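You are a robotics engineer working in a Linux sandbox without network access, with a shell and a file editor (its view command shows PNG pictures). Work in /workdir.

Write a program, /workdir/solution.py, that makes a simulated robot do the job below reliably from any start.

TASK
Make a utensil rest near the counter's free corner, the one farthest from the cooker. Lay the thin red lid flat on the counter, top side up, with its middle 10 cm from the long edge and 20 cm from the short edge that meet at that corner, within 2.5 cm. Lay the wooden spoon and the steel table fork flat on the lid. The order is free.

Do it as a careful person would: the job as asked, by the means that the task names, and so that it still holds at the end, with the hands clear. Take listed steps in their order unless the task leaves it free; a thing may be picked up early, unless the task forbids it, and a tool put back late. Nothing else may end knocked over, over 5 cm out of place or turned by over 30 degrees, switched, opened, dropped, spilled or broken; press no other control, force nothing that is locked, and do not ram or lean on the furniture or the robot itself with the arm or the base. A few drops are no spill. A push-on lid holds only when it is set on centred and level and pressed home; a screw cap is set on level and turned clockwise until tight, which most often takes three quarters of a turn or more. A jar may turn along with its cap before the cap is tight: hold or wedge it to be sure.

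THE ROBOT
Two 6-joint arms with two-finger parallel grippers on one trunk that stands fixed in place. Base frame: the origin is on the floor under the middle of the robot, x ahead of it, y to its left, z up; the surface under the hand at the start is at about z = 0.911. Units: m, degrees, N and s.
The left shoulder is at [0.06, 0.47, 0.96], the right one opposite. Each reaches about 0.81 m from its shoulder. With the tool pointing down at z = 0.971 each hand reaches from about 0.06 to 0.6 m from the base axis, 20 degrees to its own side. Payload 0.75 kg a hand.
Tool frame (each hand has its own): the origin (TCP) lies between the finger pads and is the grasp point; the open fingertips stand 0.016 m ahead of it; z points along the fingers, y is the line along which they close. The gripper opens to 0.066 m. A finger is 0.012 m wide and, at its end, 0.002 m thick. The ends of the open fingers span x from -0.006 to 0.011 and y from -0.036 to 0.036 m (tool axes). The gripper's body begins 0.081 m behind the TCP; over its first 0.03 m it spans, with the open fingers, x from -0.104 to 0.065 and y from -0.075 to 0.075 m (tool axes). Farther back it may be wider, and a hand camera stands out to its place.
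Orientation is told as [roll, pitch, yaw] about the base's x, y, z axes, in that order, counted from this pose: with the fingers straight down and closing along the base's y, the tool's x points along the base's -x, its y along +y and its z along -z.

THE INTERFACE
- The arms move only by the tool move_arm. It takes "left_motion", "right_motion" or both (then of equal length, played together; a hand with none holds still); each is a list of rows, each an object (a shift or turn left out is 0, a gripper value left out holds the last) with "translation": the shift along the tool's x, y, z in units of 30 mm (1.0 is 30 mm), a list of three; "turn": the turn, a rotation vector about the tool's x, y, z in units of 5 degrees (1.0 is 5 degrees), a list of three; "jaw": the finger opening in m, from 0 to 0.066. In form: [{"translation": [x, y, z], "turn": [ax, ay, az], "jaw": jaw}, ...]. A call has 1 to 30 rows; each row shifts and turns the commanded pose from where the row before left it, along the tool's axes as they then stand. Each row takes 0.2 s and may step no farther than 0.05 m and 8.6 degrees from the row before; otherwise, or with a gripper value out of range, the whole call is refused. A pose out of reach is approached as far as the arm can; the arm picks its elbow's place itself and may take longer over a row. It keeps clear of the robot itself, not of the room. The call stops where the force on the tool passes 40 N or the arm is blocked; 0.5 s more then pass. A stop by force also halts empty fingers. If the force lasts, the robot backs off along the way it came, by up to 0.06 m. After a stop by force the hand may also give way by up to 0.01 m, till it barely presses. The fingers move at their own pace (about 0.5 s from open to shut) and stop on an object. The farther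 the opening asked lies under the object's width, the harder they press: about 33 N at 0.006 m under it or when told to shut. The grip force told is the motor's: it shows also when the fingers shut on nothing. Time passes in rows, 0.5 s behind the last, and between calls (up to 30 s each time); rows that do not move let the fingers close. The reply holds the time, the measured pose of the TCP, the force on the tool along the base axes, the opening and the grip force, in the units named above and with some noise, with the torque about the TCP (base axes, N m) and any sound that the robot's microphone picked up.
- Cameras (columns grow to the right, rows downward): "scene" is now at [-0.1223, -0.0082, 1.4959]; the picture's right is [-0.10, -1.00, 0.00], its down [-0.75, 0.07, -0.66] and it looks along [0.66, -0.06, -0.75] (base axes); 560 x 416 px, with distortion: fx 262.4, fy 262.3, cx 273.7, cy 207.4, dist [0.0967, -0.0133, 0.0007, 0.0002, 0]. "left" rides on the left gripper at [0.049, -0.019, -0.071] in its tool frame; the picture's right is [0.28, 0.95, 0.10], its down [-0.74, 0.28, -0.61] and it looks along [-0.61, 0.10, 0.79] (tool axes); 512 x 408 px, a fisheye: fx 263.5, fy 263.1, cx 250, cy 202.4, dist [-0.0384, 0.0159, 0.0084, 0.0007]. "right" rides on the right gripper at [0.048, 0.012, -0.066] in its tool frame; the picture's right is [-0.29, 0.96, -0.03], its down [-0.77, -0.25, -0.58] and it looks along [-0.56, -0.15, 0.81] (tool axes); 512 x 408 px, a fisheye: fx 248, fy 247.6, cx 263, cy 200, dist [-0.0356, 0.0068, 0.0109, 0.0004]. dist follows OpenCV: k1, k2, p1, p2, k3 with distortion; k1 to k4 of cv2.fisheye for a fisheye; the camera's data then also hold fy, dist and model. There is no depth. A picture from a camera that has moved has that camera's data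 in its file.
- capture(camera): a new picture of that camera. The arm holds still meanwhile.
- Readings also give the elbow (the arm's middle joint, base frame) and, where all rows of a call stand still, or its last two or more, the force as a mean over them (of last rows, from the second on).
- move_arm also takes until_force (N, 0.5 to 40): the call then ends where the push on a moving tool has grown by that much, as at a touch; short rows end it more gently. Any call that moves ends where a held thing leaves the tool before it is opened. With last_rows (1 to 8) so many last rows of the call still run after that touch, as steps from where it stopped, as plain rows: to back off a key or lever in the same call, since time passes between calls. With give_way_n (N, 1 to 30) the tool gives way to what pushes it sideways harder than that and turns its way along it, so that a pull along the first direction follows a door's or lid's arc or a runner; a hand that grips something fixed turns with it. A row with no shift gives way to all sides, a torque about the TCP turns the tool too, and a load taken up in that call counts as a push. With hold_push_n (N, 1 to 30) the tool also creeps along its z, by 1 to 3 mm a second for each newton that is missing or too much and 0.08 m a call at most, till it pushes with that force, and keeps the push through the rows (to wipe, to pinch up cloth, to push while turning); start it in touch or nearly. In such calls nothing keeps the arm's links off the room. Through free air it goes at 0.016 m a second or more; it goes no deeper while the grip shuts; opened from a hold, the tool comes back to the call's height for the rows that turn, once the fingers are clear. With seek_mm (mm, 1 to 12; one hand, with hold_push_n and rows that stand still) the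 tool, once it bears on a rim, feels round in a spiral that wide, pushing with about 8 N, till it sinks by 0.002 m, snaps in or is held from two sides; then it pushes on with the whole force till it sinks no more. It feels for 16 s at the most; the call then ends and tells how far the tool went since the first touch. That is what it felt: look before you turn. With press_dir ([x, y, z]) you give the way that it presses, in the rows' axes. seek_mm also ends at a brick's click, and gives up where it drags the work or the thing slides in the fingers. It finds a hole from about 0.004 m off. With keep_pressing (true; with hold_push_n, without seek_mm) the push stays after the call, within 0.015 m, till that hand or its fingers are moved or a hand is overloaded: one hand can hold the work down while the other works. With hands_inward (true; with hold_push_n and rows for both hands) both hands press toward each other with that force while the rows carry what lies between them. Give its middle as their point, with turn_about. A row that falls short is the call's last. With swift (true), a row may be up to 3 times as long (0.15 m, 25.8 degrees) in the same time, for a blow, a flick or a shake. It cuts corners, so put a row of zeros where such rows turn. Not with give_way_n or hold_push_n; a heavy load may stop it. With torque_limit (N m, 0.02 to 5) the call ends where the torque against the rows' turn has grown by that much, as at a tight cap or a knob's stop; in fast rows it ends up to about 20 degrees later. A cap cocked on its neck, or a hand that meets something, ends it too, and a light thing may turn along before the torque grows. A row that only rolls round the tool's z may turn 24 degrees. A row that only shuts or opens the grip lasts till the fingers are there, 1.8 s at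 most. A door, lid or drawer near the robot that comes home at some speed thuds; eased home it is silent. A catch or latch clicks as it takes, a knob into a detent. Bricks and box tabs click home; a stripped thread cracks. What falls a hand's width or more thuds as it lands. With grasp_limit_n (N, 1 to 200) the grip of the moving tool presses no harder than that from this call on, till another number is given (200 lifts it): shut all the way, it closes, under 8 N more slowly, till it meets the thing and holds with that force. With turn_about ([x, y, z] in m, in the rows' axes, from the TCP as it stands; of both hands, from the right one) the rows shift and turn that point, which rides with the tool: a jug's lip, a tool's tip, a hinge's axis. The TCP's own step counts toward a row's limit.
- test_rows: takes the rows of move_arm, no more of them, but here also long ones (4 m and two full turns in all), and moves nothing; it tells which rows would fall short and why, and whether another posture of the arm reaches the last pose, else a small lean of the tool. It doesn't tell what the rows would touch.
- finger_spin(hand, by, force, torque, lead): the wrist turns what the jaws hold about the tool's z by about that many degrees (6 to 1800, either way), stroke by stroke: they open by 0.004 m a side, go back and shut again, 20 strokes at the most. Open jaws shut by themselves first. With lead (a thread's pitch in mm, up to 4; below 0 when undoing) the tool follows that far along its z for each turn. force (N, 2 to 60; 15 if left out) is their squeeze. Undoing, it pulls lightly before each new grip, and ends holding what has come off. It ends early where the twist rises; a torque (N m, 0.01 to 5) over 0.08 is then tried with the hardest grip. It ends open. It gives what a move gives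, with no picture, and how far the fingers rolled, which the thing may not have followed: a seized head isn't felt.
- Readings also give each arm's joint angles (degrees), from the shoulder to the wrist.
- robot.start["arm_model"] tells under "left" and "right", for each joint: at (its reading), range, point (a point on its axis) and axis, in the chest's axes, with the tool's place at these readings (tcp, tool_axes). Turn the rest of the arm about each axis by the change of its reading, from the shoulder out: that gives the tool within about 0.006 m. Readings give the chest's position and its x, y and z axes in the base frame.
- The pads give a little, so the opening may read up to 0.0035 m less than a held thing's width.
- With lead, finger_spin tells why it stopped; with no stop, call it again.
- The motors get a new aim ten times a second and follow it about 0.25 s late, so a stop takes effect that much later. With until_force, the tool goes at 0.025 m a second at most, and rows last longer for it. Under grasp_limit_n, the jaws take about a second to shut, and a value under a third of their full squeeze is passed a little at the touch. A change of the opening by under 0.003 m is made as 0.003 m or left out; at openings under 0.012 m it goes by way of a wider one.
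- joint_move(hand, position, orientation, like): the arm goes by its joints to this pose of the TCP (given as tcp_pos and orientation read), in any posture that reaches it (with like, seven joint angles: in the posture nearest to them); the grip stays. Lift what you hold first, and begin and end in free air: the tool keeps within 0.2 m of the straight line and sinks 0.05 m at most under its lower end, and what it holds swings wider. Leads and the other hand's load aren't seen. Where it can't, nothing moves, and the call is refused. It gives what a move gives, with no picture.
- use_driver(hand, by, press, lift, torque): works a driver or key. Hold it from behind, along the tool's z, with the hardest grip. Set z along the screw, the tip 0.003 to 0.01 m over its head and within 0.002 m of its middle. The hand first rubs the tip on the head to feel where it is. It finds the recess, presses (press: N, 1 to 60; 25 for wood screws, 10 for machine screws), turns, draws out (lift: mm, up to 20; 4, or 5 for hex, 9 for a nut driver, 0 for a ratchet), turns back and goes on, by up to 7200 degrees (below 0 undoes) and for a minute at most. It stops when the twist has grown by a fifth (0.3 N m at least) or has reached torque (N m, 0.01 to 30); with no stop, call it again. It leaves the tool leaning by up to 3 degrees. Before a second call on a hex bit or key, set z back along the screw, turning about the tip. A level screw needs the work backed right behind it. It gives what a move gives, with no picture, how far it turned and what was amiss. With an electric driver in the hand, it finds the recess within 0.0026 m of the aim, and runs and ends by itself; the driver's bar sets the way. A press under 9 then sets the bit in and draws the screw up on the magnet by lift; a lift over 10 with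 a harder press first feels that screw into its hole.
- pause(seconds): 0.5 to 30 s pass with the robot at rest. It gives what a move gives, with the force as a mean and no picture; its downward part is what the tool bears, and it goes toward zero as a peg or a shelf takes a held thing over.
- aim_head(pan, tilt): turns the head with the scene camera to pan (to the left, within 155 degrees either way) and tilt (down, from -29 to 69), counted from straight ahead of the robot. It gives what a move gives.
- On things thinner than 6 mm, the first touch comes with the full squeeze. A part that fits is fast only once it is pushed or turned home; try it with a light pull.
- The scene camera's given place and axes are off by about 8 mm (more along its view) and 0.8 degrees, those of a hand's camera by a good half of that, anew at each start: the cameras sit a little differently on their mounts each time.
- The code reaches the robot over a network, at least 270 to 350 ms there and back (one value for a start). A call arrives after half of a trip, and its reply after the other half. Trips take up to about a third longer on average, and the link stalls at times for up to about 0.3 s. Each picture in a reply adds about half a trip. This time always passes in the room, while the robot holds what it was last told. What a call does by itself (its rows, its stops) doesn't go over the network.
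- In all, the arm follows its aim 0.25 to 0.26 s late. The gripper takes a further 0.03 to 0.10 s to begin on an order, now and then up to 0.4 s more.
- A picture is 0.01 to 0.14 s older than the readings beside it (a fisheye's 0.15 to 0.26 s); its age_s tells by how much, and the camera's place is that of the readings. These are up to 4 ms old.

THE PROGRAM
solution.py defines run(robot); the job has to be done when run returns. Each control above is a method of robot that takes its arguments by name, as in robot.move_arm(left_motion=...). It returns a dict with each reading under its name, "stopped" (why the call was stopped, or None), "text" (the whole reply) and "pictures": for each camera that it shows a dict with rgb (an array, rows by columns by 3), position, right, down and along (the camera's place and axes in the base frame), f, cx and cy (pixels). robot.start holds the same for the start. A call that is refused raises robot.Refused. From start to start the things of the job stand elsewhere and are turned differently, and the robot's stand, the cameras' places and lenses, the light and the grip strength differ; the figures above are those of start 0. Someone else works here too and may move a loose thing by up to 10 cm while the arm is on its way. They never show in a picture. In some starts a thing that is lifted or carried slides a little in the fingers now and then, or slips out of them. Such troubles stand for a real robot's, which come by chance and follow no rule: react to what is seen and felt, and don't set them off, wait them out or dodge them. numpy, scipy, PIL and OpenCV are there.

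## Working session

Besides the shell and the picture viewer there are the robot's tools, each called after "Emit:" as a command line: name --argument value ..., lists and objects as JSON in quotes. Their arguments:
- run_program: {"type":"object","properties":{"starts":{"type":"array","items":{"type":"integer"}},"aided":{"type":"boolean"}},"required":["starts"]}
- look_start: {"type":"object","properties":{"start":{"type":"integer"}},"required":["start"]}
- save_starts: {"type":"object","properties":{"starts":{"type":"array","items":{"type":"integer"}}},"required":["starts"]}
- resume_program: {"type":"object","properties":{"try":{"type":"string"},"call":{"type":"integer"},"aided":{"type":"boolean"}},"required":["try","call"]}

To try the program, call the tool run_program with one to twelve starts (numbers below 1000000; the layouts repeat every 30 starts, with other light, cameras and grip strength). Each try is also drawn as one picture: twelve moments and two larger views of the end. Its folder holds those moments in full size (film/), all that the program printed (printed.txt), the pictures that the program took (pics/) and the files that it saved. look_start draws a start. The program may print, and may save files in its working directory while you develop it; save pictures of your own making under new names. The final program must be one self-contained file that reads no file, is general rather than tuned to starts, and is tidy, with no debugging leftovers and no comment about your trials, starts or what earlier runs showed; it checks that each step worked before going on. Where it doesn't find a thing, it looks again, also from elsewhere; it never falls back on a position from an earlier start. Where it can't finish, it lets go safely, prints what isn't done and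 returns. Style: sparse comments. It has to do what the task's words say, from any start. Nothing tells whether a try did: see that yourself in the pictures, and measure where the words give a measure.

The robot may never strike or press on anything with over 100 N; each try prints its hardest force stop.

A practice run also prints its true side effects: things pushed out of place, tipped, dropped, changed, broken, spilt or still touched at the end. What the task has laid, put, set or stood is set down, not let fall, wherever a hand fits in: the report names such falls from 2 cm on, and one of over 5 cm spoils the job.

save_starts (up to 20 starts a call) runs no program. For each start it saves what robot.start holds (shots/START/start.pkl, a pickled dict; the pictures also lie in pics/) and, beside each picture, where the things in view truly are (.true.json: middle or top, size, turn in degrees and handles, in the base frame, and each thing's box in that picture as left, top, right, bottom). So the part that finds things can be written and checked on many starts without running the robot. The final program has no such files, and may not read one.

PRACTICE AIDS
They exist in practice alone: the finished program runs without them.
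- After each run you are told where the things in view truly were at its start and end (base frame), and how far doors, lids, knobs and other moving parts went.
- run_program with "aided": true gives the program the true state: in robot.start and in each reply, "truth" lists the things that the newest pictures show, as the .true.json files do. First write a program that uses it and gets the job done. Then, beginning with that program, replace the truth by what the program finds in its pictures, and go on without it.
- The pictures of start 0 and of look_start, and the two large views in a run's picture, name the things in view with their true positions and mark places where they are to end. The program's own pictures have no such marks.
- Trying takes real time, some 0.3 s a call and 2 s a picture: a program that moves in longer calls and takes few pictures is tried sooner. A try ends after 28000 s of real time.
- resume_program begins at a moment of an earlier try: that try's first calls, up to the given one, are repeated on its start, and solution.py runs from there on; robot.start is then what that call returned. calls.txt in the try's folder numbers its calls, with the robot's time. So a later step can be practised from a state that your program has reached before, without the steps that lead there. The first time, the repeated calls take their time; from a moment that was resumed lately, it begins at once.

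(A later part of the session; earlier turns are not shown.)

View /workdir/v/a.png

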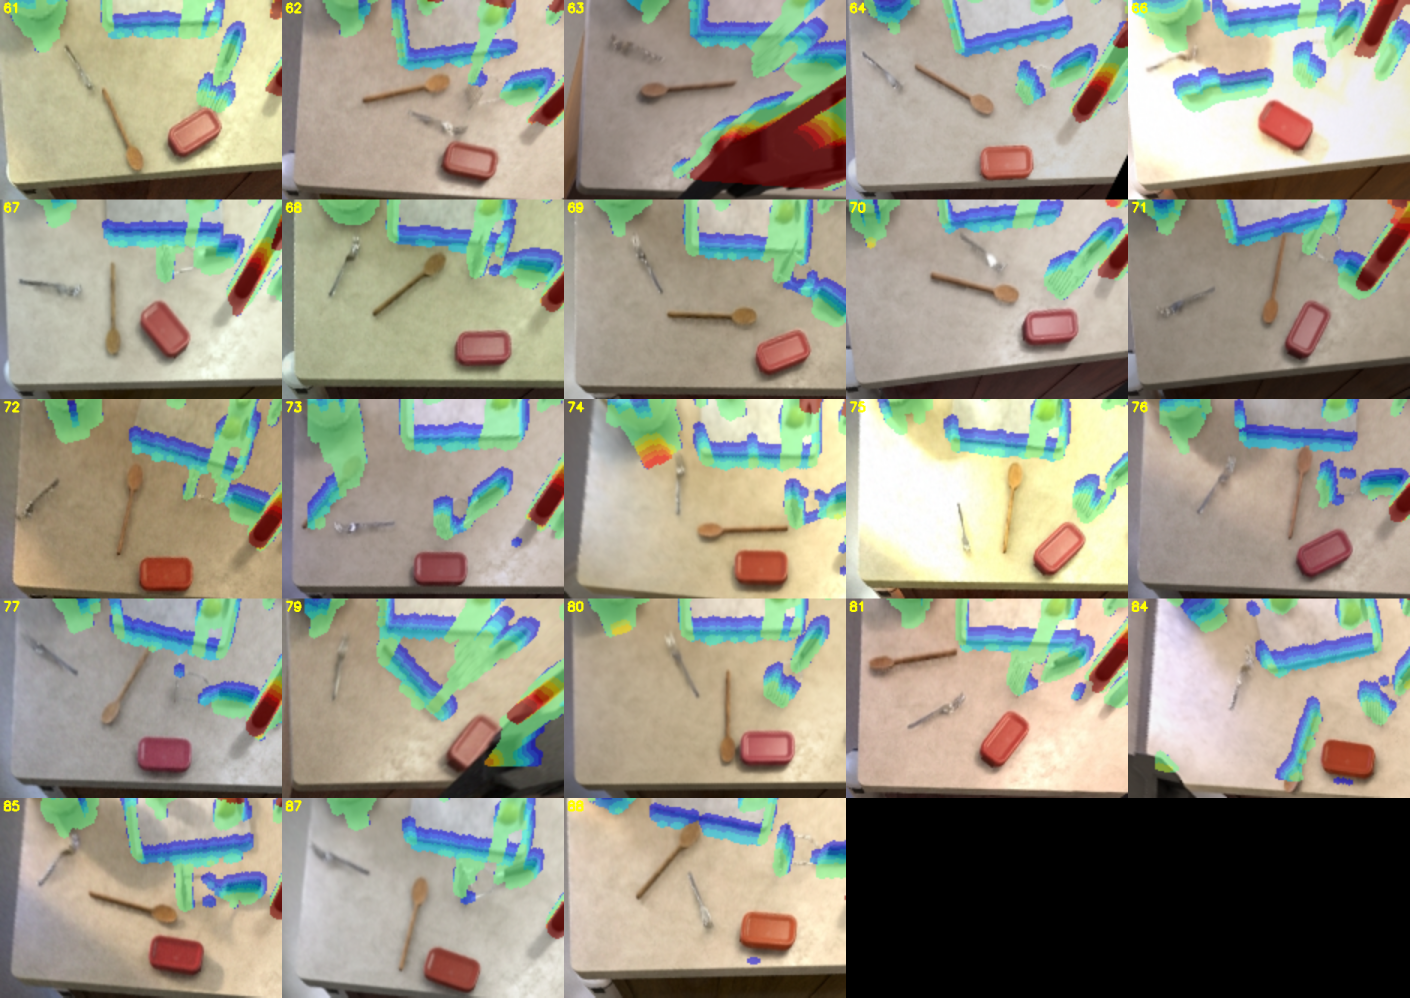

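```bash
cd /workdir && ls -la . src dev && cat build.sh && cat src/a_core.py
```

```text
.:
total 84
drwxr-xr-x 10 agent agent  4096 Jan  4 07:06 .
drwxr-xr-x 22 root  root   4096 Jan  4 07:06 ..
drwxr-xr-x  2 agent agent  4096 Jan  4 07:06 __pycache__
-rwxr-xr-x  1 agent agent   166 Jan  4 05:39 build.sh
-rw-r--r--  1 agent agent   683 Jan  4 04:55 crops.py
drwxr-xr-x  2 agent agent  4096 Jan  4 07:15 dev
-rw-r--r--  1 agent agent   309 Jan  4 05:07 last.py
-rw-r--r--  1 agent agent   778 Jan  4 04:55 mont.py
drwxr-xr-x  2 agent agent  4096 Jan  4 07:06 pics
drwxr-xr-x 38 agent agent  4096 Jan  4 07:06 runs
drwxr-xr-x 41 agent agent  4096 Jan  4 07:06 shots
-rw-r--r--  1 agent agent 21219 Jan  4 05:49 solution.py
drwxr-xr-x  2 agent agent  4096 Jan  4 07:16 src
drwxr-xr-x  3 agent agent  4096 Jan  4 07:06 start0
-rw-r--r--  1 agent agent  1084 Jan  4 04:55 summ.py
drwxr-xr-x  2 agent agent  4096 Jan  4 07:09 v

dev:
total 208512
drwxr-xr-x  2 agent agent      4096 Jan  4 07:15 .
drwxr-xr-x 10 agent agent      4096 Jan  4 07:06 ..
-rw-r--r--  1 agent agent      8992 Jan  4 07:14 a_core_old.py
-rw-r--r--  1 agent agent       528 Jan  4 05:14 an1.py
-rw-r--r--  1 agent agent      1529 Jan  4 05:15 ba.py
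-rw-r--r--  1 agent agent      3499 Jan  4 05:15 ba2.py
-rw-r--r--  1 agent agent      1507 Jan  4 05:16 ba_009_start0.pkl
-rw-r--r--  1 agent agent      1507 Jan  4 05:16 ba_009_start11.pkl
-rw-r--r--  1 agent agent      1507 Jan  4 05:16 ba_009_start8.pkl
-rw-r--r--  1 agent agent     53257 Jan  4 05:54 cache.pkl
-rw-r--r--  1 agent agent      1983 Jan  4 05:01 camlib.py
-rw-r--r--  1 agent agent 213261169 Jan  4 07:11 cands.pkl
-rw-r--r--  1 agent agent      1297 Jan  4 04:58 e1.py
-rw-r--r--  1 agent agent      1495 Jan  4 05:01 e2.py
-rw-r--r--  1 agent agent      1650 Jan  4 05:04 e3.py
-rw-r--r--  1 agent agent      1331 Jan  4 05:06 e4.py
-rw-r--r--  1 agent agent      1898 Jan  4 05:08 e5.py
-rw-r--r--  1 agent agent       647 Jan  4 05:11 e6.py
-rw-r--r--  1 agent agent      3190 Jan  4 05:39 e7.py
-rw-r--r--  1 agent agent      1660 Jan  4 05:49 e8.py
-rw-r--r--  1 agent agent      2244 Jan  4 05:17 fitm.py
-rw-r--r--  1 agent agent      1812 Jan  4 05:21 fr.py
-rw-r--r--  1 agent agent       596 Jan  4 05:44 g1.py
-rw-r--r--  1 agent agent      1041 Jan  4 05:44 g2.py
-rw-r--r--  1 agent agent       184 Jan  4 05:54 g3.py
-rw-r--r--  1 agent agent       206 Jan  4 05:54 g4.py
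-rw-r--r--  1 agent agent       629 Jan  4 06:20 g5.py
-rw-r--r--  1 agent agent       524 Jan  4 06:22 g6.py
-rw-r--r--  1 agent agent       592 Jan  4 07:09 g7.py
-rw-r--r--  1 agent agent      2268 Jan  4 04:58 lib0.py
-rw-r--r--  1 agent agent      4233 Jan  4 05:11 lib1.py
-rw-r--r--  1 agent agent       395 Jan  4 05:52 mk.py
-rw-r--r--  1 agent agent      3165 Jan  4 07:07 off.py
-rw-r--r--  1 agent agent     12982 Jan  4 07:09 poses.pkl
-rw-r--r--  1 agent agent      1437 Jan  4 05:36 reach.py
-rw-r--r--  1 agent agent       723 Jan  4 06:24 t1.py
-rw-r--r--  1 agent agent      1249 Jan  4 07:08 t2.py
-rw-r--r--  1 agent agent      1351 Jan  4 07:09 t3.py
-rw-r--r--  1 agent agent      1151 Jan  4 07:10 t4.py
-rw-r--r--  1 agent agent      1347 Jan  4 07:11 t5.py
-rw-r--r--  1 agent agent       525 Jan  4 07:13 t6.py
-rw-r--r--  1 agent agent      1394 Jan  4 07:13 t7.py
-rw-r--r--  1 agent agent      1682 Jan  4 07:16 t8.py
-rw-r--r--  1 agent agent       667 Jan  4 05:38 t_cal.py

src:
total 72
drwxr-xr-x  2 agent agent  4096 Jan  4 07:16 .
drwxr-xr-x 10 agent agent  4096 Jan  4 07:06 ..
-rw-r--r--  1 agent agent  9894 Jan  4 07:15 a_core.py
-rw-r--r--  1 agent agent  9610 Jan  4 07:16 b_view.py
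-rw-r--r--  1 agent agent 13613 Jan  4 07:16 c_find.py
-rw-r--r--  1 agent agent  7711 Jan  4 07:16 d_plan.py
-rw-r--r--  1 agent agent 11575 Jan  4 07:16 e_job.py
-rw-r--r--  1 agent agent  1392 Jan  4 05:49 z_debug.py
#!/bin/bash
# usage: build.sh file...  (appended after the sources given)
cd /workdir; cat "$@" > solution.py; python3 -m py_compile solution.py && wc -l solution.py
"""Lay the red lid near the counter's free corner, then the wooden spoon and the fork on it."""
import collections
import functools
import itertools

import cv2
import numpy as np
from scipy import ndimage as ndi
from scipy.spatial.transform import Rotation

UP = np.array([0.0, 0.0, 1.0])
DOWNWARD = np.diag([-1.0, 1.0, -1.0])
TIP = 0.016
WIDE = 0.066
COUNTER_GUESS = 0.911


class Trouble(Exception):
    """A step did not go as planned."""


# ---------------------------------------------------------------- geometry

def turn(vector):
    return Rotation.from_rotvec(vector).as_matrix()


def rotation_vector(R):
    return Rotation.from_matrix(R).as_rotvec()


def rotation(axis, angle):
    i, j = (axis + 1) % 3, (axis + 2) % 3
    R = np.zeros(np.shape(angle) + (3, 3))
    R[..., axis, axis] = 1
    R[..., i, i] = R[..., j, j] = np.cos(angle)
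    R[..., j, i], R[..., i, j] = np.sin(angle), -np.sin(angle)
    return R


rot_x, rot_y, rot_z = (functools.partial(rotation, axis) for axis in range(3))


def wrap(a, period=2 * np.pi):
    return (a + period / 2) % period - period / 2


def direction(a):
    return np.array([np.cos(a), np.sin(a)])


def camera_axes(picture):
    u, _, vt = np.linalg.svd(np.array([picture['right'], picture['down'], picture['along']], float).T)
    return u @ vt


# ---------------------------------------------------------------- arms

class Arm:
    """One arm. Poses are true ones: the joint readings plus their calibrated offsets."""
    FRICTION = np.radians([0.0, 0.75, 0.25, 0.0, 0.15, 0.0])

    def __init__(self, robot, side):
        self.robot, self.side = robot, side
        self.sign = 1 if side == 'left' else -1
        self.reply = robot.start
        model = robot.start['arm_model'][side]
        points = np.array(model['point'])
        self.shoulder = points[1] + robot.start['chest position']
        self.upper = np.linalg.norm(points[3] - points[1])
        self.fore = np.linalg.norm(points[5] - points[3])
        self.hand = np.linalg.norm(np.array(model['tcp']) - points[5])
        self.offsets = np.zeros(6)
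        self.mount_error = np.zeros(6)
        p, R = self.read_pose()
        picture = robot.start['pictures'][side]
        self.mount = R.T @ (np.array(picture['position']) - p), R.T @ camera_axes(picture)
        self.aim = self.wanted = self.read_joints()
        self.lead = np.zeros(6)
        self.parked = False

    def forward(self, q):
        heading, a1, a2 = rot_z(q[0]), q[1], q[1] + q[2]
        reach = self.upper * np.sin(a1) + self.fore * np.sin(a2)
        rise = self.upper * np.cos(a1) + self.fore * np.cos(a2)
        R = heading @ rot_y(a2) @ rot_z(q[3]) @ rot_y(q[4]) @ rot_z(q[5])
        return self.shoulder + heading @ [reach, 0.0, rise] + self.hand * R[:, 2], R

    def inverse(self, p, R):
        x, y, z = np.moveaxis(p - self.hand * R[..., 2] - self.shoulder, -1, 0)
        span = np.clip(np.sqrt(x * x + y * y + z * z), 0.1, self.upper + self.fore - 1e-6)
        line = np.arctan2(np.hypot(x, y), z)
        a1 = line - np.arccos((self.upper ** 2 + span ** 2 - self.fore ** 2) / (2 * self.upper * span))
        a2 = line + np.arccos((self.fore ** 2 + span ** 2 - self.upper ** 2) / (2 * self.fore * span))
        heading = np.arctan2(y, x)
        M = rot_y(-a2) @ rot_z(-heading) @ R
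        return np.stack([heading, a1, a2 - a1, np.arctan2(M[..., 1, 2], M[..., 0, 2]),
                         np.arccos(np.clip(M[..., 2, 2], -1, 1)), np.arctan2(M[..., 2, 1], -M[..., 2, 0])], -1)

    def slack(self, p, R):
        """Degrees by which a pose keeps clear of the nearest joint limit."""
        true = self.inverse(p, R)
        q = np.degrees(true - self.offsets).T
        return np.min([80 - q[1], q[2] - 17, np.degrees(true.T[2]) - 17, 130 - q[2], 100 - abs(q[3]),
                       124 - q[4], q[4] - 15, 172 - abs(q[5])], axis=0)

    def read_pose(self):
        angles = self.reply[self.side + '_orientation']
        R = Rotation.from_euler('xyz', angles, degrees=True).as_matrix() @ DOWNWARD
        return np.array(self.reply[self.side + '_tcp_pos']), R

    def read_joints(self):
        return self.inverse(*self.read_pose())

    def pose(self):
        return self.forward(self.read_joints() + self.offsets)

    def wanted_pose(self):
        return self.forward(self.wanted + self.offsets)

    def gap(self):
        return self.reply[self.side + '_finger_gap']

    def holding(self):
        return 0.002 < self.gap() < 0.02 and self.reply[self.side + '_gripper_force'] > 5

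    def to_polar(self, p, R):
        """Heading, radius and height about the shoulder, then the tool's lean (two) and spin."""
        d = p - self.shoulder
        heading = np.arctan2(d[1], d[0])
        local = rot_z(-heading) @ R
        axis = np.cross(-UP, local[:, 2])
        size = np.linalg.norm(axis)
        lean = axis / max(size, 1e-9) * np.arctan2(size, -local[2, 2])
        rest = turn(-lean) @ local @ DOWNWARD
        return np.array([heading, np.hypot(d[0], d[1]), p[2], lean[0], lean[1], np.arctan2(rest[1, 0], rest[0, 0])])

    def from_polar(self, c):
        p = np.append(self.shoulder[:2] + c[1] * direction(c[0]), c[2])
        return p, rot_z(c[0]) @ turn([c[3], c[4], 0.0]) @ rot_z(c[5]) @ DOWNWARD

    def send(self, rows, **options):
        for first in range(0, len(rows), 30):
            self.reply = self.robot.move_arm(**{self.side + '_motion': rows[first:first + 30]}, **options)
            if self.reply['stopped'] or 'out of reach' in self.reply['text']:
                self.aim = self.wanted = self.read_joints()
                raise Trouble(f"the {self.side} arm stopped: {self.reply['stopped'] or 'out of reach'}")

    def follow(self, joints, jaw=None, rest=0):
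        """Command a list of joint vectors, one or more rows each."""
        rows, (p, R) = [], self.forward(self.aim)
        for q in joints:
            p1, R1 = self.forward(q)
            spin = rotation_vector(R.T @ R1)
            parts = int(max(np.linalg.norm(p1 - p) / 0.048, np.degrees(np.linalg.norm(spin)) / 8.3)) + 1
            for k in range(parts):
                shift = (R @ turn(spin * k / parts)).T @ (p1 - p) / parts
                rows.append({'translation': (shift / 0.03).tolist(), 'turn': (np.degrees(spin) / parts / 5).tolist()})
            p, R = p1, R1
        if jaw is not None:
            rows[0]['jaw'] = jaw
        self.aim, self.parked = joints[-1], False
        self.send(rows + [{}] * rest)

    def path(self, start, end, step=0.04):
        """Poses from start to end, round the shoulder, eased in and out."""
        a, b = self.to_polar(*start), self.to_polar(*end)
        d = b - a
        length = np.linalg.norm([d[0] * max(a[1], b[1]), d[1], d[2]])
        angle = np.degrees(np.linalg.norm([d[0] + d[5], d[3], d[4]]))
        count = int(max(length / step, angle / 8)) + 3
        speed = np.minimum(np.minimum(np.arange(count), np.arange(count)[::-1]) + 1, 3)
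        return [self.from_polar(a + d * t) for t in np.cumsum(speed) / speed.sum()]

    def command(self):
        """The aim that brings the joints to where they are wanted, against friction and sag."""
        aim = self.wanted + self.lead
        aim[1] -= np.radians(0.1 + 1.2 * np.sin(aim[1]))
        overreach = max(np.radians(16) - aim[2], 0)
        return aim + overreach * np.array([0, -0.5, 1, 0, -0.5, 0])

    def trace(self, poses, jaw=None, rest=0):
        aims = []
        for pose in poses:
            step = self.inverse(*pose) - self.offsets - self.wanted
            self.wanted = self.wanted + step
            self.lead = np.clip(self.lead + 4 * step, -self.FRICTION, self.FRICTION)
            aims.append(self.command())
        self.follow(aims, jaw, rest)

    def move(self, p, R, step=0.04, jaw=None, rest=0):
        self.trace(self.path(self.wanted_pose(), (p, R), step), jaw, rest)

    def settle(self, within=0.0015, tries=3):
        """Make up for the joints' lag until the tool is where it is wanted."""
        for _ in range(tries):
            if np.linalg.norm(self.pose()[0] - self.wanted_pose()[0]) < within:
                break
            self.aim = self.aim + self.read_joints() - self.wanted
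            self.follow([(self.aim + self.command()) / 2, self.command()])

    def grip(self, jaw, rows=4):
        self.send([{'jaw': jaw}] + [{}] * (rows - 1))

    def press(self, rows, force=4):
        """Play rows while the tool creeps down till it bears lightly on what is under it."""
        p, R = self.forward(self.aim)
        self.send(rows, hold_push_n=force, press_dir=(R.T @ -UP).tolist())
        p[2] = self.read_pose()[0][2] - 0.008
        self.aim, self.wanted = self.inverse(p, R), self.read_joints()

    def viewpoints(self, target, axis, distance):
        """Poses from which the hand camera sees the target clear of the fingers, best first."""
        heading = self.to_polar(target, DOWNWARD)[0]
        options = []
        for lean, spin in itertools.product(range(0, 41, 10), range(-160, 161, 20)):
            R = self.from_polar([heading, 0, 0, 0, -np.radians(lean), np.radians(spin)])[1]
            ray = R @ rot_y(np.radians(-14)) @ UP
            p = target - distance * ray - R @ self.mount[0]
            if self.slack(p, R) > 6:
                askew = wrap(np.arctan2(R[1, 1], R[0, 1]) - axis, np.pi)
                options.append(((np.arccos(-ray[2]) / 0.45) ** 2 + (askew / 0.7) ** 2 + (spin / 150) ** 2, p, R))
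        return [option[1:] for option in sorted(options, key=lambda option: option[0])]

    def park(self):
        if not self.parked:
            heading, radius, z, _, _, spin = self.to_polar(*self.wanted_pose())
            self.move(*self.from_polar([heading, min(radius, 0.4), max(z, 1.12), 0, 0, spin]), jaw=WIDE)
            self.move(*self.from_polar([1.6 * self.sign, 0.38, 1.14, 0, 0, 0]))
            self.parked = True
```

```bash
cd /workdir && cat src/b_view.py src/c_find.py
```

```text
# ---------------------------------------------------------------- pictures

class Grid:
    """A level raster; rows run along the base's x, columns along its y."""

    def __init__(self, low, high, cell):
        self.cell = cell
        self.low = np.round(np.asarray(low[:2]) / cell) * cell
        self.shape = tuple(np.round((np.asarray(high[:2]) - self.low) / cell).astype(int))

    @classmethod
    def around(cls, centre, half, cell):
        return cls(np.asarray(centre[:2]) - half, np.asarray(centre[:2]) + half, cell)

    def xy(self, index):
        return self.low + np.asarray(index) * self.cell

    def index(self, xy):
        return (np.asarray(xy)[..., :2] - self.low) / self.cell

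    def points(self, z):
        xy = self.xy(np.moveaxis(np.indices(self.shape), 0, -1))
        return np.dstack([xy, np.full(self.shape, z)])


class View:
    """A picture with its lens and its camera's pose."""

    def __init__(self, picture, arm=None):
        self.lens, self.arm = picture, arm
        self.rgb = picture['rgb'].astype(np.float32)
        self.given = np.array(picture['position'], float), camera_axes(picture)
        if arm:
            R = self.given[1] @ arm.mount[1].T
            self.joints = arm.inverse(self.given[0] - R @ arm.mount[0], R)

    def pose(self):
        arm = self.arm
        if not arm:
            return self.given
        p, R = arm.forward(self.joints + arm.offsets)
        return p + R @ (arm.mount[0] + arm.mount_error[:3]), R @ turn(arm.mount_error[3:]) @ arm.mount[1]

    def project(self, points):
        position, R = self.pose()
        x, y, z = np.moveaxis(((points - position) @ R).astype(np.float32), -1, 0)
        k = self.lens['dist']
        r = np.hypot(x, y) + 1e-9
        angle = np.arctan2(r, z)
        if self.lens['model'] == 'fisheye':
            t = angle ** 2
            scale = angle * (1 + t * (k[0] + t * (k[1] + t * (k[2] + t * k[3])))) / r
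            u, v = x * scale, y * scale
        else:
            x, y = x / np.maximum(z, 1e-3), y / np.maximum(z, 1e-3)
            t = np.minimum(x * x + y * y, 4)
            scale = 1 + t * (k[0] + t * (k[1] + t * k[4]))
            u = x * scale + 2 * k[2] * x * y + k[3] * (t + 2 * x * x)
            v = y * scale + 2 * k[3] * x * y + k[2] * (t + 2 * y * y)
        u = np.where(angle < 1.15, u * self.lens['f'] + self.lens['cx'], -99)
        return u.astype(np.float32), (v * self.lens['fy'] + self.lens['cy']).astype(np.float32)

    def flatten(self, image, grid, z):
        """The image as it lies on the level plane at height z."""
        return cv2.remap(image, *self.project(grid.points(z)), cv2.INTER_LINEAR)


def blur(image, sigma):
    return cv2.GaussianBlur(image, (0, 0), sigma)


def masked_blur(image, mask, sigma):
    mask = mask.astype(np.float32)
    if image.ndim == 3:
        return blur(image * mask[..., None], sigma) / (blur(mask, sigma)[..., None] + 1e-6)
    return blur(image * mask, sigma) / (blur(mask, sigma) + 1e-6)


# ---------------------------------------------------------------- calibration

class Calibration:
    """Finds the joint offsets, the hand cameras' seats and the counter's height.

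    They are the values with which the laminate's pattern lines up between hand pictures
    and with which fingertips that touch the counter lie in its plane.
    """
    CELL, PATCH = 0.0015, 16
    SPREAD = np.r_[np.radians([1.0, 1.5, 2.0, 3.0, 2.5, 2.0]), [0.005] * 3, np.radians([0.4] * 3)]

    def __init__(self, arms):
        self.arms = arms
        self.counter = COUNTER_GUESS
        self.views, self.pairs, self.touches = [], [], []

    def texture(self, view, grid):
        flat = view.flatten(view.rgb, grid, self.counter)
        grey = flat.mean(2)
        tint = flat / (grey[..., None] + 1)
        near = np.linalg.norm(grid.points(0)[..., :2] - view.pose()[0][:2], axis=2) < 0.36
        bright = near & (grey > 0.45 * np.percentile(grey, 95)) & (grey > 40)
        if bright.sum() < 500:
            return np.zeros(grid.shape, np.float32), np.zeros(grid.shape, bool)
        bare = near & (np.abs(tint - np.median(tint[bright], axis=0)).max(2) < 0.06)
        bare = ndi.binary_erosion(bare & (grey > 0.6 * np.median(grey[bright])), iterations=4)
        log = np.log(grey + 1)
        detail = masked_blur(log, bare, 1.2) - masked_blur(log, bare, 5)
        return np.clip(detail * bare, -0.025, 0.025), bare

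    def match(self, first, second, grid, textures, search):
        """Rays of the two views, in their cameras' axes, that show the same spots."""
        (a, seen_a), (b, seen_b) = textures
        r, size = self.PATCH, 2 * self.PATCH + 1
        shared = cv2.blur((seen_a & seen_b).astype(np.float32), (size, size)) > 0.9
        found = []
        for i, j in itertools.product(*(range(r + search, n - r - search, 16) for n in grid.shape)):
            patch = a[i - r:i + r + 1, j - r:j + r + 1]
            if not shared[i, j] or (np.abs(patch) > 0.024).mean() > 0.03 or patch.std() < 5e-4:
                continue
            area = b[i - r - search:i + r + search + 1, j - r - search:j + r + search + 1]
            score = cv2.matchTemplate(area, patch, cv2.TM_CCOEFF_NORMED)
            k, m = np.unravel_index(score.argmax(), score.shape)
            if score[k, m] > 0.5 and 0 < min(k, m) and max(k, m) < 2 * search:
                found.append([(i, j), (i + k - search + peak_offset(score[k - 1:k + 2, m]),
                                       j + m - search + peak_offset(score[k, m - 1:m + 2]))])
        if len(found) < 6:
            return None
        spots = grid.xy(np.array(found))
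        rays = []
        for n, view in enumerate((first, second)):
            position, R = view.pose()
            rays.append((np.c_[spots[:, n], np.full(len(spots), self.counter)] - position) @ R)
        return first, second, rays

    def values(self):
        return np.concatenate([np.r_[arm.offsets, arm.mount_error] for arm in self.arms] + [[self.counter]])

    def assign(self, x):
        for n, arm in enumerate(self.arms):
            arm.offsets, arm.mount_error = x[12 * n:12 * n + 6], x[12 * n + 6:12 * n + 12]
        self.counter = x[-1]

    def misfits(self, x):
        """Gaps in mm between matched spots, and between touching fingertips and the counter."""
        self.assign(x)
        poses = {view: view.pose() for view in self.views}
        gaps = [np.zeros((0, 2))]
        for first, second, rays in self.pairs:
            spots, heights = [], []
            for view, ray in zip((first, second), rays):
                position, R = poses[view]
                d = ray @ R.T
                heights.append(position[2] - self.counter)
                spots.append(position[:2] - d[:, :2] * heights[-1] / d[:, 2:])
            gaps.append((spots[0] - spots[1]) * 0.22 / np.mean(heights))
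        for arm, joints, gap in self.touches:
            gaps.append([[lowest_tip(*arm.forward(joints + arm.offsets), gap) - self.counter, 0.0]])
        return 1000 * np.concatenate(gaps)

    def solve(self, tolerances):
        x = self.values()
        centre = np.append(np.zeros(len(x) - 1), COUNTER_GUESS)
        spread = np.append(np.tile(self.SPREAD, len(self.arms)), 0.008)
        share = np.concatenate([np.full(len(rays[0]), min(0.3, 12 / len(rays[0]))) for _, _, rays in self.pairs]
                               + [np.ones(len(self.touches))])
        for tolerance in tolerances:
            gaps = self.misfits(x)
            slopes = np.stack([(self.misfits(x + 1e-5 * e) - gaps).ravel() / 1e-5 for e in np.eye(len(x))], 1)
            weight = np.repeat(share / (1 + (gaps ** 2).sum(1) / tolerance ** 2), 2)
            x = x - np.linalg.solve(slopes.T @ (slopes * weight[:, None]) + np.diag(spread ** -2),
                                    slopes.T @ (weight * gaps.ravel()) + (x - centre) / spread ** 2)
        self.assign(x)

    def add_view(self, view):
        def apart(other):
            return np.linalg.norm(other.pose()[0] - view.pose()[0])

        own = sorted((v for v in self.views if v.arm is view.arm), key=apart)
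        others = sorted((v for v in self.views if v.arm is not view.arm), key=apart)
        partners = [v for v in own[:3] + others[:2] if apart(v) < 0.45]
        self.views.append(view)
        grid = Grid.around(view.pose()[0], 0.38, self.CELL)
        earlier = self.pairs
        rounds = [(34, (20, 12, 7, 4, 2)), (12, (4, 2, 1.5))] if len(own) < 3 else []
        for search, tolerances in (rounds + [(7, (3, 1.5))] if partners else []):
            mine = self.texture(view, grid)
            pairs = [self.match(view, v, grid, (mine, self.texture(v, grid)), search) for v in partners]
            self.pairs = earlier + [pair for pair in pairs if pair]
            self.solve(tolerances)

    def support(self, arm):
        """How many pairs of this arm's views line up well."""
        good = np.linalg.norm(self.misfits(self.values()), axis=1) < 2
        ends = np.cumsum([len(rays[0]) for _, _, rays in self.pairs]).astype(int)
        return sum(first.arm is arm and second.arm is arm and part.sum() >= 8 and part.mean() > 0.5
                   for (first, second, _), part in zip(self.pairs, np.split(good, ends)))

    def add_touch(self, arm):
        self.touches.append((arm, arm.read_joints(), arm.gap()))
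        self.solve((6, 4))


def peak_offset(three):
    return (three[0] - three[2]) / (2 * (three[0] - 2 * three[1] + three[2]) - 1e-9)


def lowest_tip(p, R, gap):
    return p[2] + TIP * R[2, 2] - abs(R[2, 1]) * (gap / 2 + 0.002) + min(-0.006 * R[2, 0], 0.006 * R[2, 0])


# ---------------------------------------------------------------- things

class Shape:
    """A thing's outline, from rows of (place along it, half width, height) in mm."""

    def __init__(self, name, rows, skirt=0.0):
        self.name, self.skirt = name, skirt
        self.rows = np.array(rows) / 1000
        loop = np.r_[self.rows, self.rows[::-1] * [1, -1, 1], self.rows[:1]]
        run = np.r_[0, np.cumsum(np.linalg.norm(np.diff(loop[:, :2], axis=0), axis=1))]
        self.outline = np.stack([np.interp(np.arange(120) / 120 * run[-1], run, c) for c in loop.T], 1)
        tangent = np.roll(self.outline, -1, 0) - np.roll(self.outline, 1, 0)
        self.normals = np.cross(UP, tangent) / np.linalg.norm(tangent[:, :2], axis=1, keepdims=True)


LID = Shape('lid', [(-83, 20, 23), (-81, 31, 23), (-75, 40, 23), (-66, 46, 23), (-55, 48, 23),
                    (55, 48, 23), (66, 46, 23), (75, 40, 23), (81, 31, 23), (83, 20, 23)], skirt=0.013)
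SPOON = Shape('spoon', [(-149, 2, 7), (-144, 6, 7), (60, 6, 9), (66, 10, 11), (75, 17, 13), (90, 23, 14),
                        (107, 24, 14), (125, 22, 14), (140, 15, 14), (149, 5, 14)])
FORK = Shape('fork', [(-98, 4, 2), (-95, 6, 2), (-58, 5.8, 5), (4, 3.3, 11.5), (14, 3.5, 10), (24, 7.5, 7),
                      (39, 12, 2), (51, 12.5, 2), (74, 12.5, 9), (98, 11.5, 21)])


class Spot:
    """A level frame: its origin, its heading and how far its floor lies above the counter."""

    def __init__(self, xy, yaw, lift=0.0, size=1.0):
        self.xy, self.yaw, self.lift, self.size = np.array(xy[:2], float), yaw, lift, size
        self.score, self.arm = 0.0, None

    def to_world(self, xy):
        return self.xy + np.asarray(xy)[..., :2] @ rot_z(self.yaw)[:2, :2].T

    def to_local(self, xy):
        return (np.asarray(xy)[..., :2] - self.xy) @ rot_z(self.yaw)[:2, :2]


def ramp(x, low, high):
    return np.clip((x - low) / (high - low), 0, 1)


def on_counter(corner, xy, margin=0.0):
    along, inward = np.moveaxis(corner.to_local(xy), -1, 0)
    return (along > margin) & (inward > margin) & (along < 1.2) & (inward < 0.7)


# ---------------------------------------------------------------- finding

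NEUTRAL = 0.2


class Finder:
    """Finds things and the counter's corner in one view."""

    def __init__(self, view, counter):
        self.view, self.counter = view, counter
        self.log = np.log(blur(view.rgb, 0.6) + 8)
        position = view.pose()[0]
        grid = Grid.around(position if view.arm else [0.55, 0.0], 0.3, 0.01)
        pixels = view.flatten(self.log, grid, counter).reshape(-1, 3)
        pixels = pixels[pixels.min(1) > 2]
        self.bare = np.median(pixels[pixels.min(1) >= np.percentile(pixels.min(1), 60)], axis=0)
        self.hidden = self.finger_mask() if view.arm else np.zeros(self.log.shape[:2], bool)

    def finger_mask(self):
        view = self.view
        p, R = view.arm.forward(view.joints + view.arm.offsets)
        tips = view.project(p + np.array([[0, -0.035, TIP], [0, 0.035, TIP]]) @ R.T)[1]
        relative = self.log - self.bare
        dark = (relative.max(2) < -0.6) & (relative[..., 0] - relative[..., 1] < 0.3)
        dark[:max(int(tips.min()) - 25, 0)] = False
        labels = ndi.label(ndi.binary_opening(dark, iterations=2))[0]
        border = np.r_[labels[-1], labels[:, 0], labels[:, -1]]
        return ndi.binary_dilation(np.isin(labels, border[border > 0]), iterations=4)

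    def evidence(self, shape):
        """How much each pixel looks like a part of the thing, from 0 to 1."""
        relative = self.log - self.bare
        red, yellow = relative[..., 0] - relative[..., 1], relative[..., 1] - relative[..., 2]
        lid = ramp(red - 0.5 * np.maximum(yellow, 0), 0.2, 0.4)
        warmth = np.maximum(red + yellow, 0) * (1 - lid)
        width = 101 if self.view.arm else 19
        warmth -= cv2.morphologyEx(blur(warmth, 1.5), cv2.MORPH_OPEN, np.ones((width, width), np.uint8))
        wood = ramp(warmth, 0.06, 0.3) * ramp(red, 0.02, 0.1) * ramp(yellow, -0.02, 0.06)
        if shape is not FORK:
            return lid if shape is LID else wood
        if self.view.arm:
            detail = blur(np.abs((blur(self.log, 0.6) - blur(self.log, 1.5)).mean(2)), 1.0)
            grain = np.median(detail[(self.log - self.bare).min(2) > -0.4])
            detail = ramp(np.log(detail / (grain + 0.001) + 1e-3), 0.3, 2.3)
        else:
            plain = np.log(cv2.medianBlur(self.view.lens['rgb'], 15).astype(np.float32) + 8)
            detail = ramp(blur(np.abs(self.log - plain).max(2), 0.7), 0.03, 0.12)
        return detail * (1 - np.maximum(lid, wood))

    def candidates(self, shape, evidence, centre, half, lift, yaws, count):
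        """The best places on a coarse raster."""
        cell, margin = 0.003, 56
        grid = Grid.around(centre, np.asarray(half) + margin * cell, cell)
        rows, columns = np.array(grid.shape) - 2 * margin
        outline, normals = shape.outline[::2], shape.normals[::2]
        levels = np.round((outline[:, 2] - shape.skirt / 2) / 0.004).astype(int)
        soft = blur(evidence, 1.5 if self.view.arm else 0.5)
        both = np.dstack([np.where(self.hidden, 0, soft - NEUTRAL), soft * ~self.hidden]).astype(np.float32)
        layers = {k: cv2.split(self.view.flatten(both, grid, self.counter + lift + 0.004 * k)) for k in set(levels)}
        inset = 0.01 if shape is LID else 0.004 if shape is SPOON else 0.002
        best, best_yaw = np.full((rows, columns), -np.inf, np.float32), np.zeros((rows, columns))
        for yaw in yaws:
            parts = np.zeros((6, rows, columns), np.float32)
            for side, (offset, add) in enumerate(((-inset, np.add), (0.011, np.subtract))):
                steps = np.round(Spot([0, 0], yaw).to_world(outline + offset * normals) / cell).astype(int) + margin
                for n, (i, j) in enumerate(steps):
                    add(parts[n // 10], layers[levels[n]][side][i:i + rows, j:j + columns], out=parts[n // 10])
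            score = parts.mean(0) + 0.5 * parts.min(0)
            best_yaw[score > best] = yaw
            best = np.maximum(best, score)
        peaks = np.argwhere(best == ndi.maximum_filter(best, 15))
        peaks = peaks[np.argsort(-best[tuple(peaks.T)])[:count]]
        return [Spot(grid.xy(peak + margin), best_yaw[tuple(peak)], lift) for peak in peaks]

    def contrasts(self, shape, image, lift, poses):
        """For poses (x, y, yaw, size): inside against outside along the outline, and where that is seen."""
        position = self.view.pose()[0]
        spin = np.exp(1j * poses[:, 2:3])
        normals = spin * (shape.normals @ [1, 1j, 0])
        outline = poses[:, :2] @ [[1], [1j]] + poses[:, 3:] * spin * (shape.outline @ [1, 1j, 0])
        away = outline - position @ [1, 1j, 0]
        z = self.counter + lift + shape.outline[:, 2] - shape.skirt * ((away / normals).real < 0)
        pixel = np.hypot(abs(away), position[2] - z) / self.view.lens['f']
        inset, outset = (1.0, 5.0) if shape is FORK else (2.0, 2.0)
        samples = []
        for offset in (-np.minimum(inset * pixel, 0.005), np.minimum(outset * pixel, 0.01)):
            points = outline + offset * normals
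            samples.append(cv2.remap(image, *self.view.project(np.dstack([points.real, points.imag, z])),
                                     cv2.INTER_LINEAR))
        return samples[0][..., 0] - samples[1][..., 0], samples[0][..., 1] * samples[1][..., 1]

    def refine(self, shape, evidence, spot):
        image = np.dstack([blur(evidence, 0.8), ~self.hidden]).astype(np.float32)
        pose = np.r_[spot.xy, spot.yaw, spot.size]
        stencil = np.array(list(itertools.product((0, -1, 1), repeat=4))) * [0.004, 0.0015, 0.025, 0.04]
        for scale in (2, 1, 1, 1, 0.5, 0.5, 0.25, 0.25):
            poses = pose + scale * np.c_[Spot([0, 0], pose[2]).to_world(stencil), stencil[:, 2:]]
            poses[:, 3] = np.clip(poses[:, 3], 0.88, 1.12)
            contrast, seen = self.contrasts(shape, image, spot.lift, poses)
            parts = ((contrast - NEUTRAL) * seen).reshape(len(poses), 6, -1).mean(2)
            best = (parts.mean(1) + 0.2 * parts.min(1)).argmax()
            pose = poses[best]
        found = Spot(pose, pose[2], spot.lift, pose[3])
        found.seen = seen[best].mean()
        found.score = NEUTRAL + (parts[best].mean() + 0.5 * parts[best].min()) / 1.5
        if shape is FORK and self.view.arm:
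            found.score *= 0.3 + 0.7 * self.tines(image, found)
        return found

    def tines(self, image, spot):
        """How clearly there are stripes where the fork's tines should be, from 0 to 1."""
        patch = np.stack(np.meshgrid(np.linspace(0.058, 0.093, 12), np.arange(-13, 14) / 1000), -1)
        z = self.counter + spot.lift + np.interp(patch[..., 0], FORK.rows[:, 0], FORK.rows[:, 2])
        pixels = self.view.project(np.dstack([spot.to_world(patch * spot.size), z]))
        detail, seen = cv2.split(cv2.remap(image, *pixels, cv2.INTER_LINEAR))
        steps = np.diff(cv2.remap(self.log, *pixels, cv2.INTER_LINEAR).mean(2), axis=0)
        wave = np.exp(2j * np.pi * np.arange(len(steps)) / 6.9) / len(steps)
        striped = 2 * abs(wave @ (steps - steps.mean(0))) ** 2 / (steps.var(0) + 1e-4)
        weight = seen.min(0) / max(seen.min(0).sum(), 6)
        return ramp(striped @ weight, 0.1, 0.33) * ramp(detail[3::5].min(0) @ weight, 0.1, 0.45)

    def runs_on(self, shape, spot):
        """How far the evidence goes on beyond the ends of the supposed thing, from 0 to 1."""
        beyond = np.stack(np.meshgrid(shape.rows[-1, 0] + np.arange(0.025, 0.055, 0.005), [-0.02, 0, 0.02]), -1)
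        evidence = self.evidence(shape).astype(np.float32)
        ends = [np.dstack([spot.to_world(side * beyond), np.full(beyond.shape[:2], self.counter)]) for side in (-1, 1)]
        return np.mean([cv2.remap(evidence, *self.view.project(end), cv2.INTER_LINEAR).max(0) for end in ends])

    def find(self, shape, centre, half, lift=0.0, yaw=None, count=4):
        """Places near the centre that look like the thing, best first."""
        evidence = self.evidence(shape)
        if yaw is None:
            yaws = np.radians(np.arange(0, 180, 6) if shape is LID else np.arange(0, 360, 3))
        else:
            yaws = yaw + np.radians(np.arange(-15, 16, 3))
        spots = self.candidates(shape, evidence, centre, half, lift, yaws, count)
        if shape is FORK and yaw is None:
            spots += [Spot(spot.xy, spot.yaw + np.pi, lift) for spot in spots]
        return sorted((self.refine(shape, evidence, spot) for spot in spots), key=lambda spot: -spot.score)

    def edges(self, frame, grid):
        """Evidence that the worktop begins at each cell, going along the frame's x and along its y."""
        relative = self.log - self.bare
        image = np.dstack([relative.mean(2), relative[..., 0] - relative[..., 2], ~self.hidden]).astype(np.float32)
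        points = grid.points(self.counter)
        points[..., :2] = frame.to_world(points)
        flat = blur(cv2.remap(image, *self.view.project(points), cv2.INTER_LINEAR), 1)
        found = []
        for axis in (0, 1):
            inner, outer = np.roll(flat, -1, axis), np.roll(flat, 1, axis)
            brighter, warmer, _ = cv2.split(inner - outer)
            step = np.maximum(brighter, 0 if axis else -0.5 * brighter) + 2 * np.maximum(warmer, 0)
            pale = ramp(np.roll(flat[..., 0], -6, axis), -0.8, -0.45)
            found.append(step / (step + 0.15) * pale * (inner[..., 2] * outer[..., 2] > 0.98))
        return found

    def find_corner(self, guess, half, swing):
        """The counter's corner near the guess, with its x along the long edge and its y along the short one."""
        cell, length = (0.0015, 90) if self.view.arm else (0.005, 80)
        grid = Grid([-half[0] - 40 * cell, -half[1]], np.add(half, [0.25, length * cell]), cell)
        frames = [Spot(guess.xy, guess.yaw + a) for a in np.radians(np.linspace(-swing, swing, 41))]
        frame = max(frames, key=lambda frame: self.edges(frame, grid)[1][:, 2:-length].mean(0).max())
        short, long = self.edges(frame, grid)
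        j = 2 + long[:, 2:-length].mean(0).argmax()
        bend = int(0.03 / cell)
        stretch = ndi.uniform_filter1d(long[:, j], 40)
        begins = np.roll(stretch, -20 - bend) - np.roll(stretch, 20)
        score = np.sqrt(short[:, j + bend:j + length].mean(1) * np.maximum(begins, 0))[40:-40 - bend]
        corner = Spot(frame.to_world(grid.xy([40 + score.argmax(), j])), frame.yaw)
        corner.score = score.max()
        return corner

    def clutter(self, without):
        """Pixels that show neither bare worktop nor the given things, and those among them that are solidly dark."""
        relative = self.log - self.bare
        dark = relative.max(2) < -0.6
        detail = np.abs((self.log - blur(self.log, 2)).mean(2))
        other = dark | (detail > 0.025 + 3 * np.median(detail[abs(relative).max(2) < 0.15]))
        known = np.zeros(dark.shape, np.uint8)
        for shape, spot in without:
            outline = shape.outline * spot.size + (0.02 if shape is LID else 0.012) * shape.normals
            points = np.c_[spot.to_world(outline), self.counter + spot.lift + outline[:, 2] - shape.skirt]
            cv2.fillPoly(known, [np.round(self.view.project(points)).T.astype(np.int32)], 1)
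        unknown = ~ndi.binary_dilation(known, iterations=3)
        other = ndi.binary_opening(ndi.binary_closing(other & unknown, np.ones((6, 6))), np.ones((3, 3)))
        return other, ndi.binary_opening(dark & unknown, np.ones((8, 8)))
```

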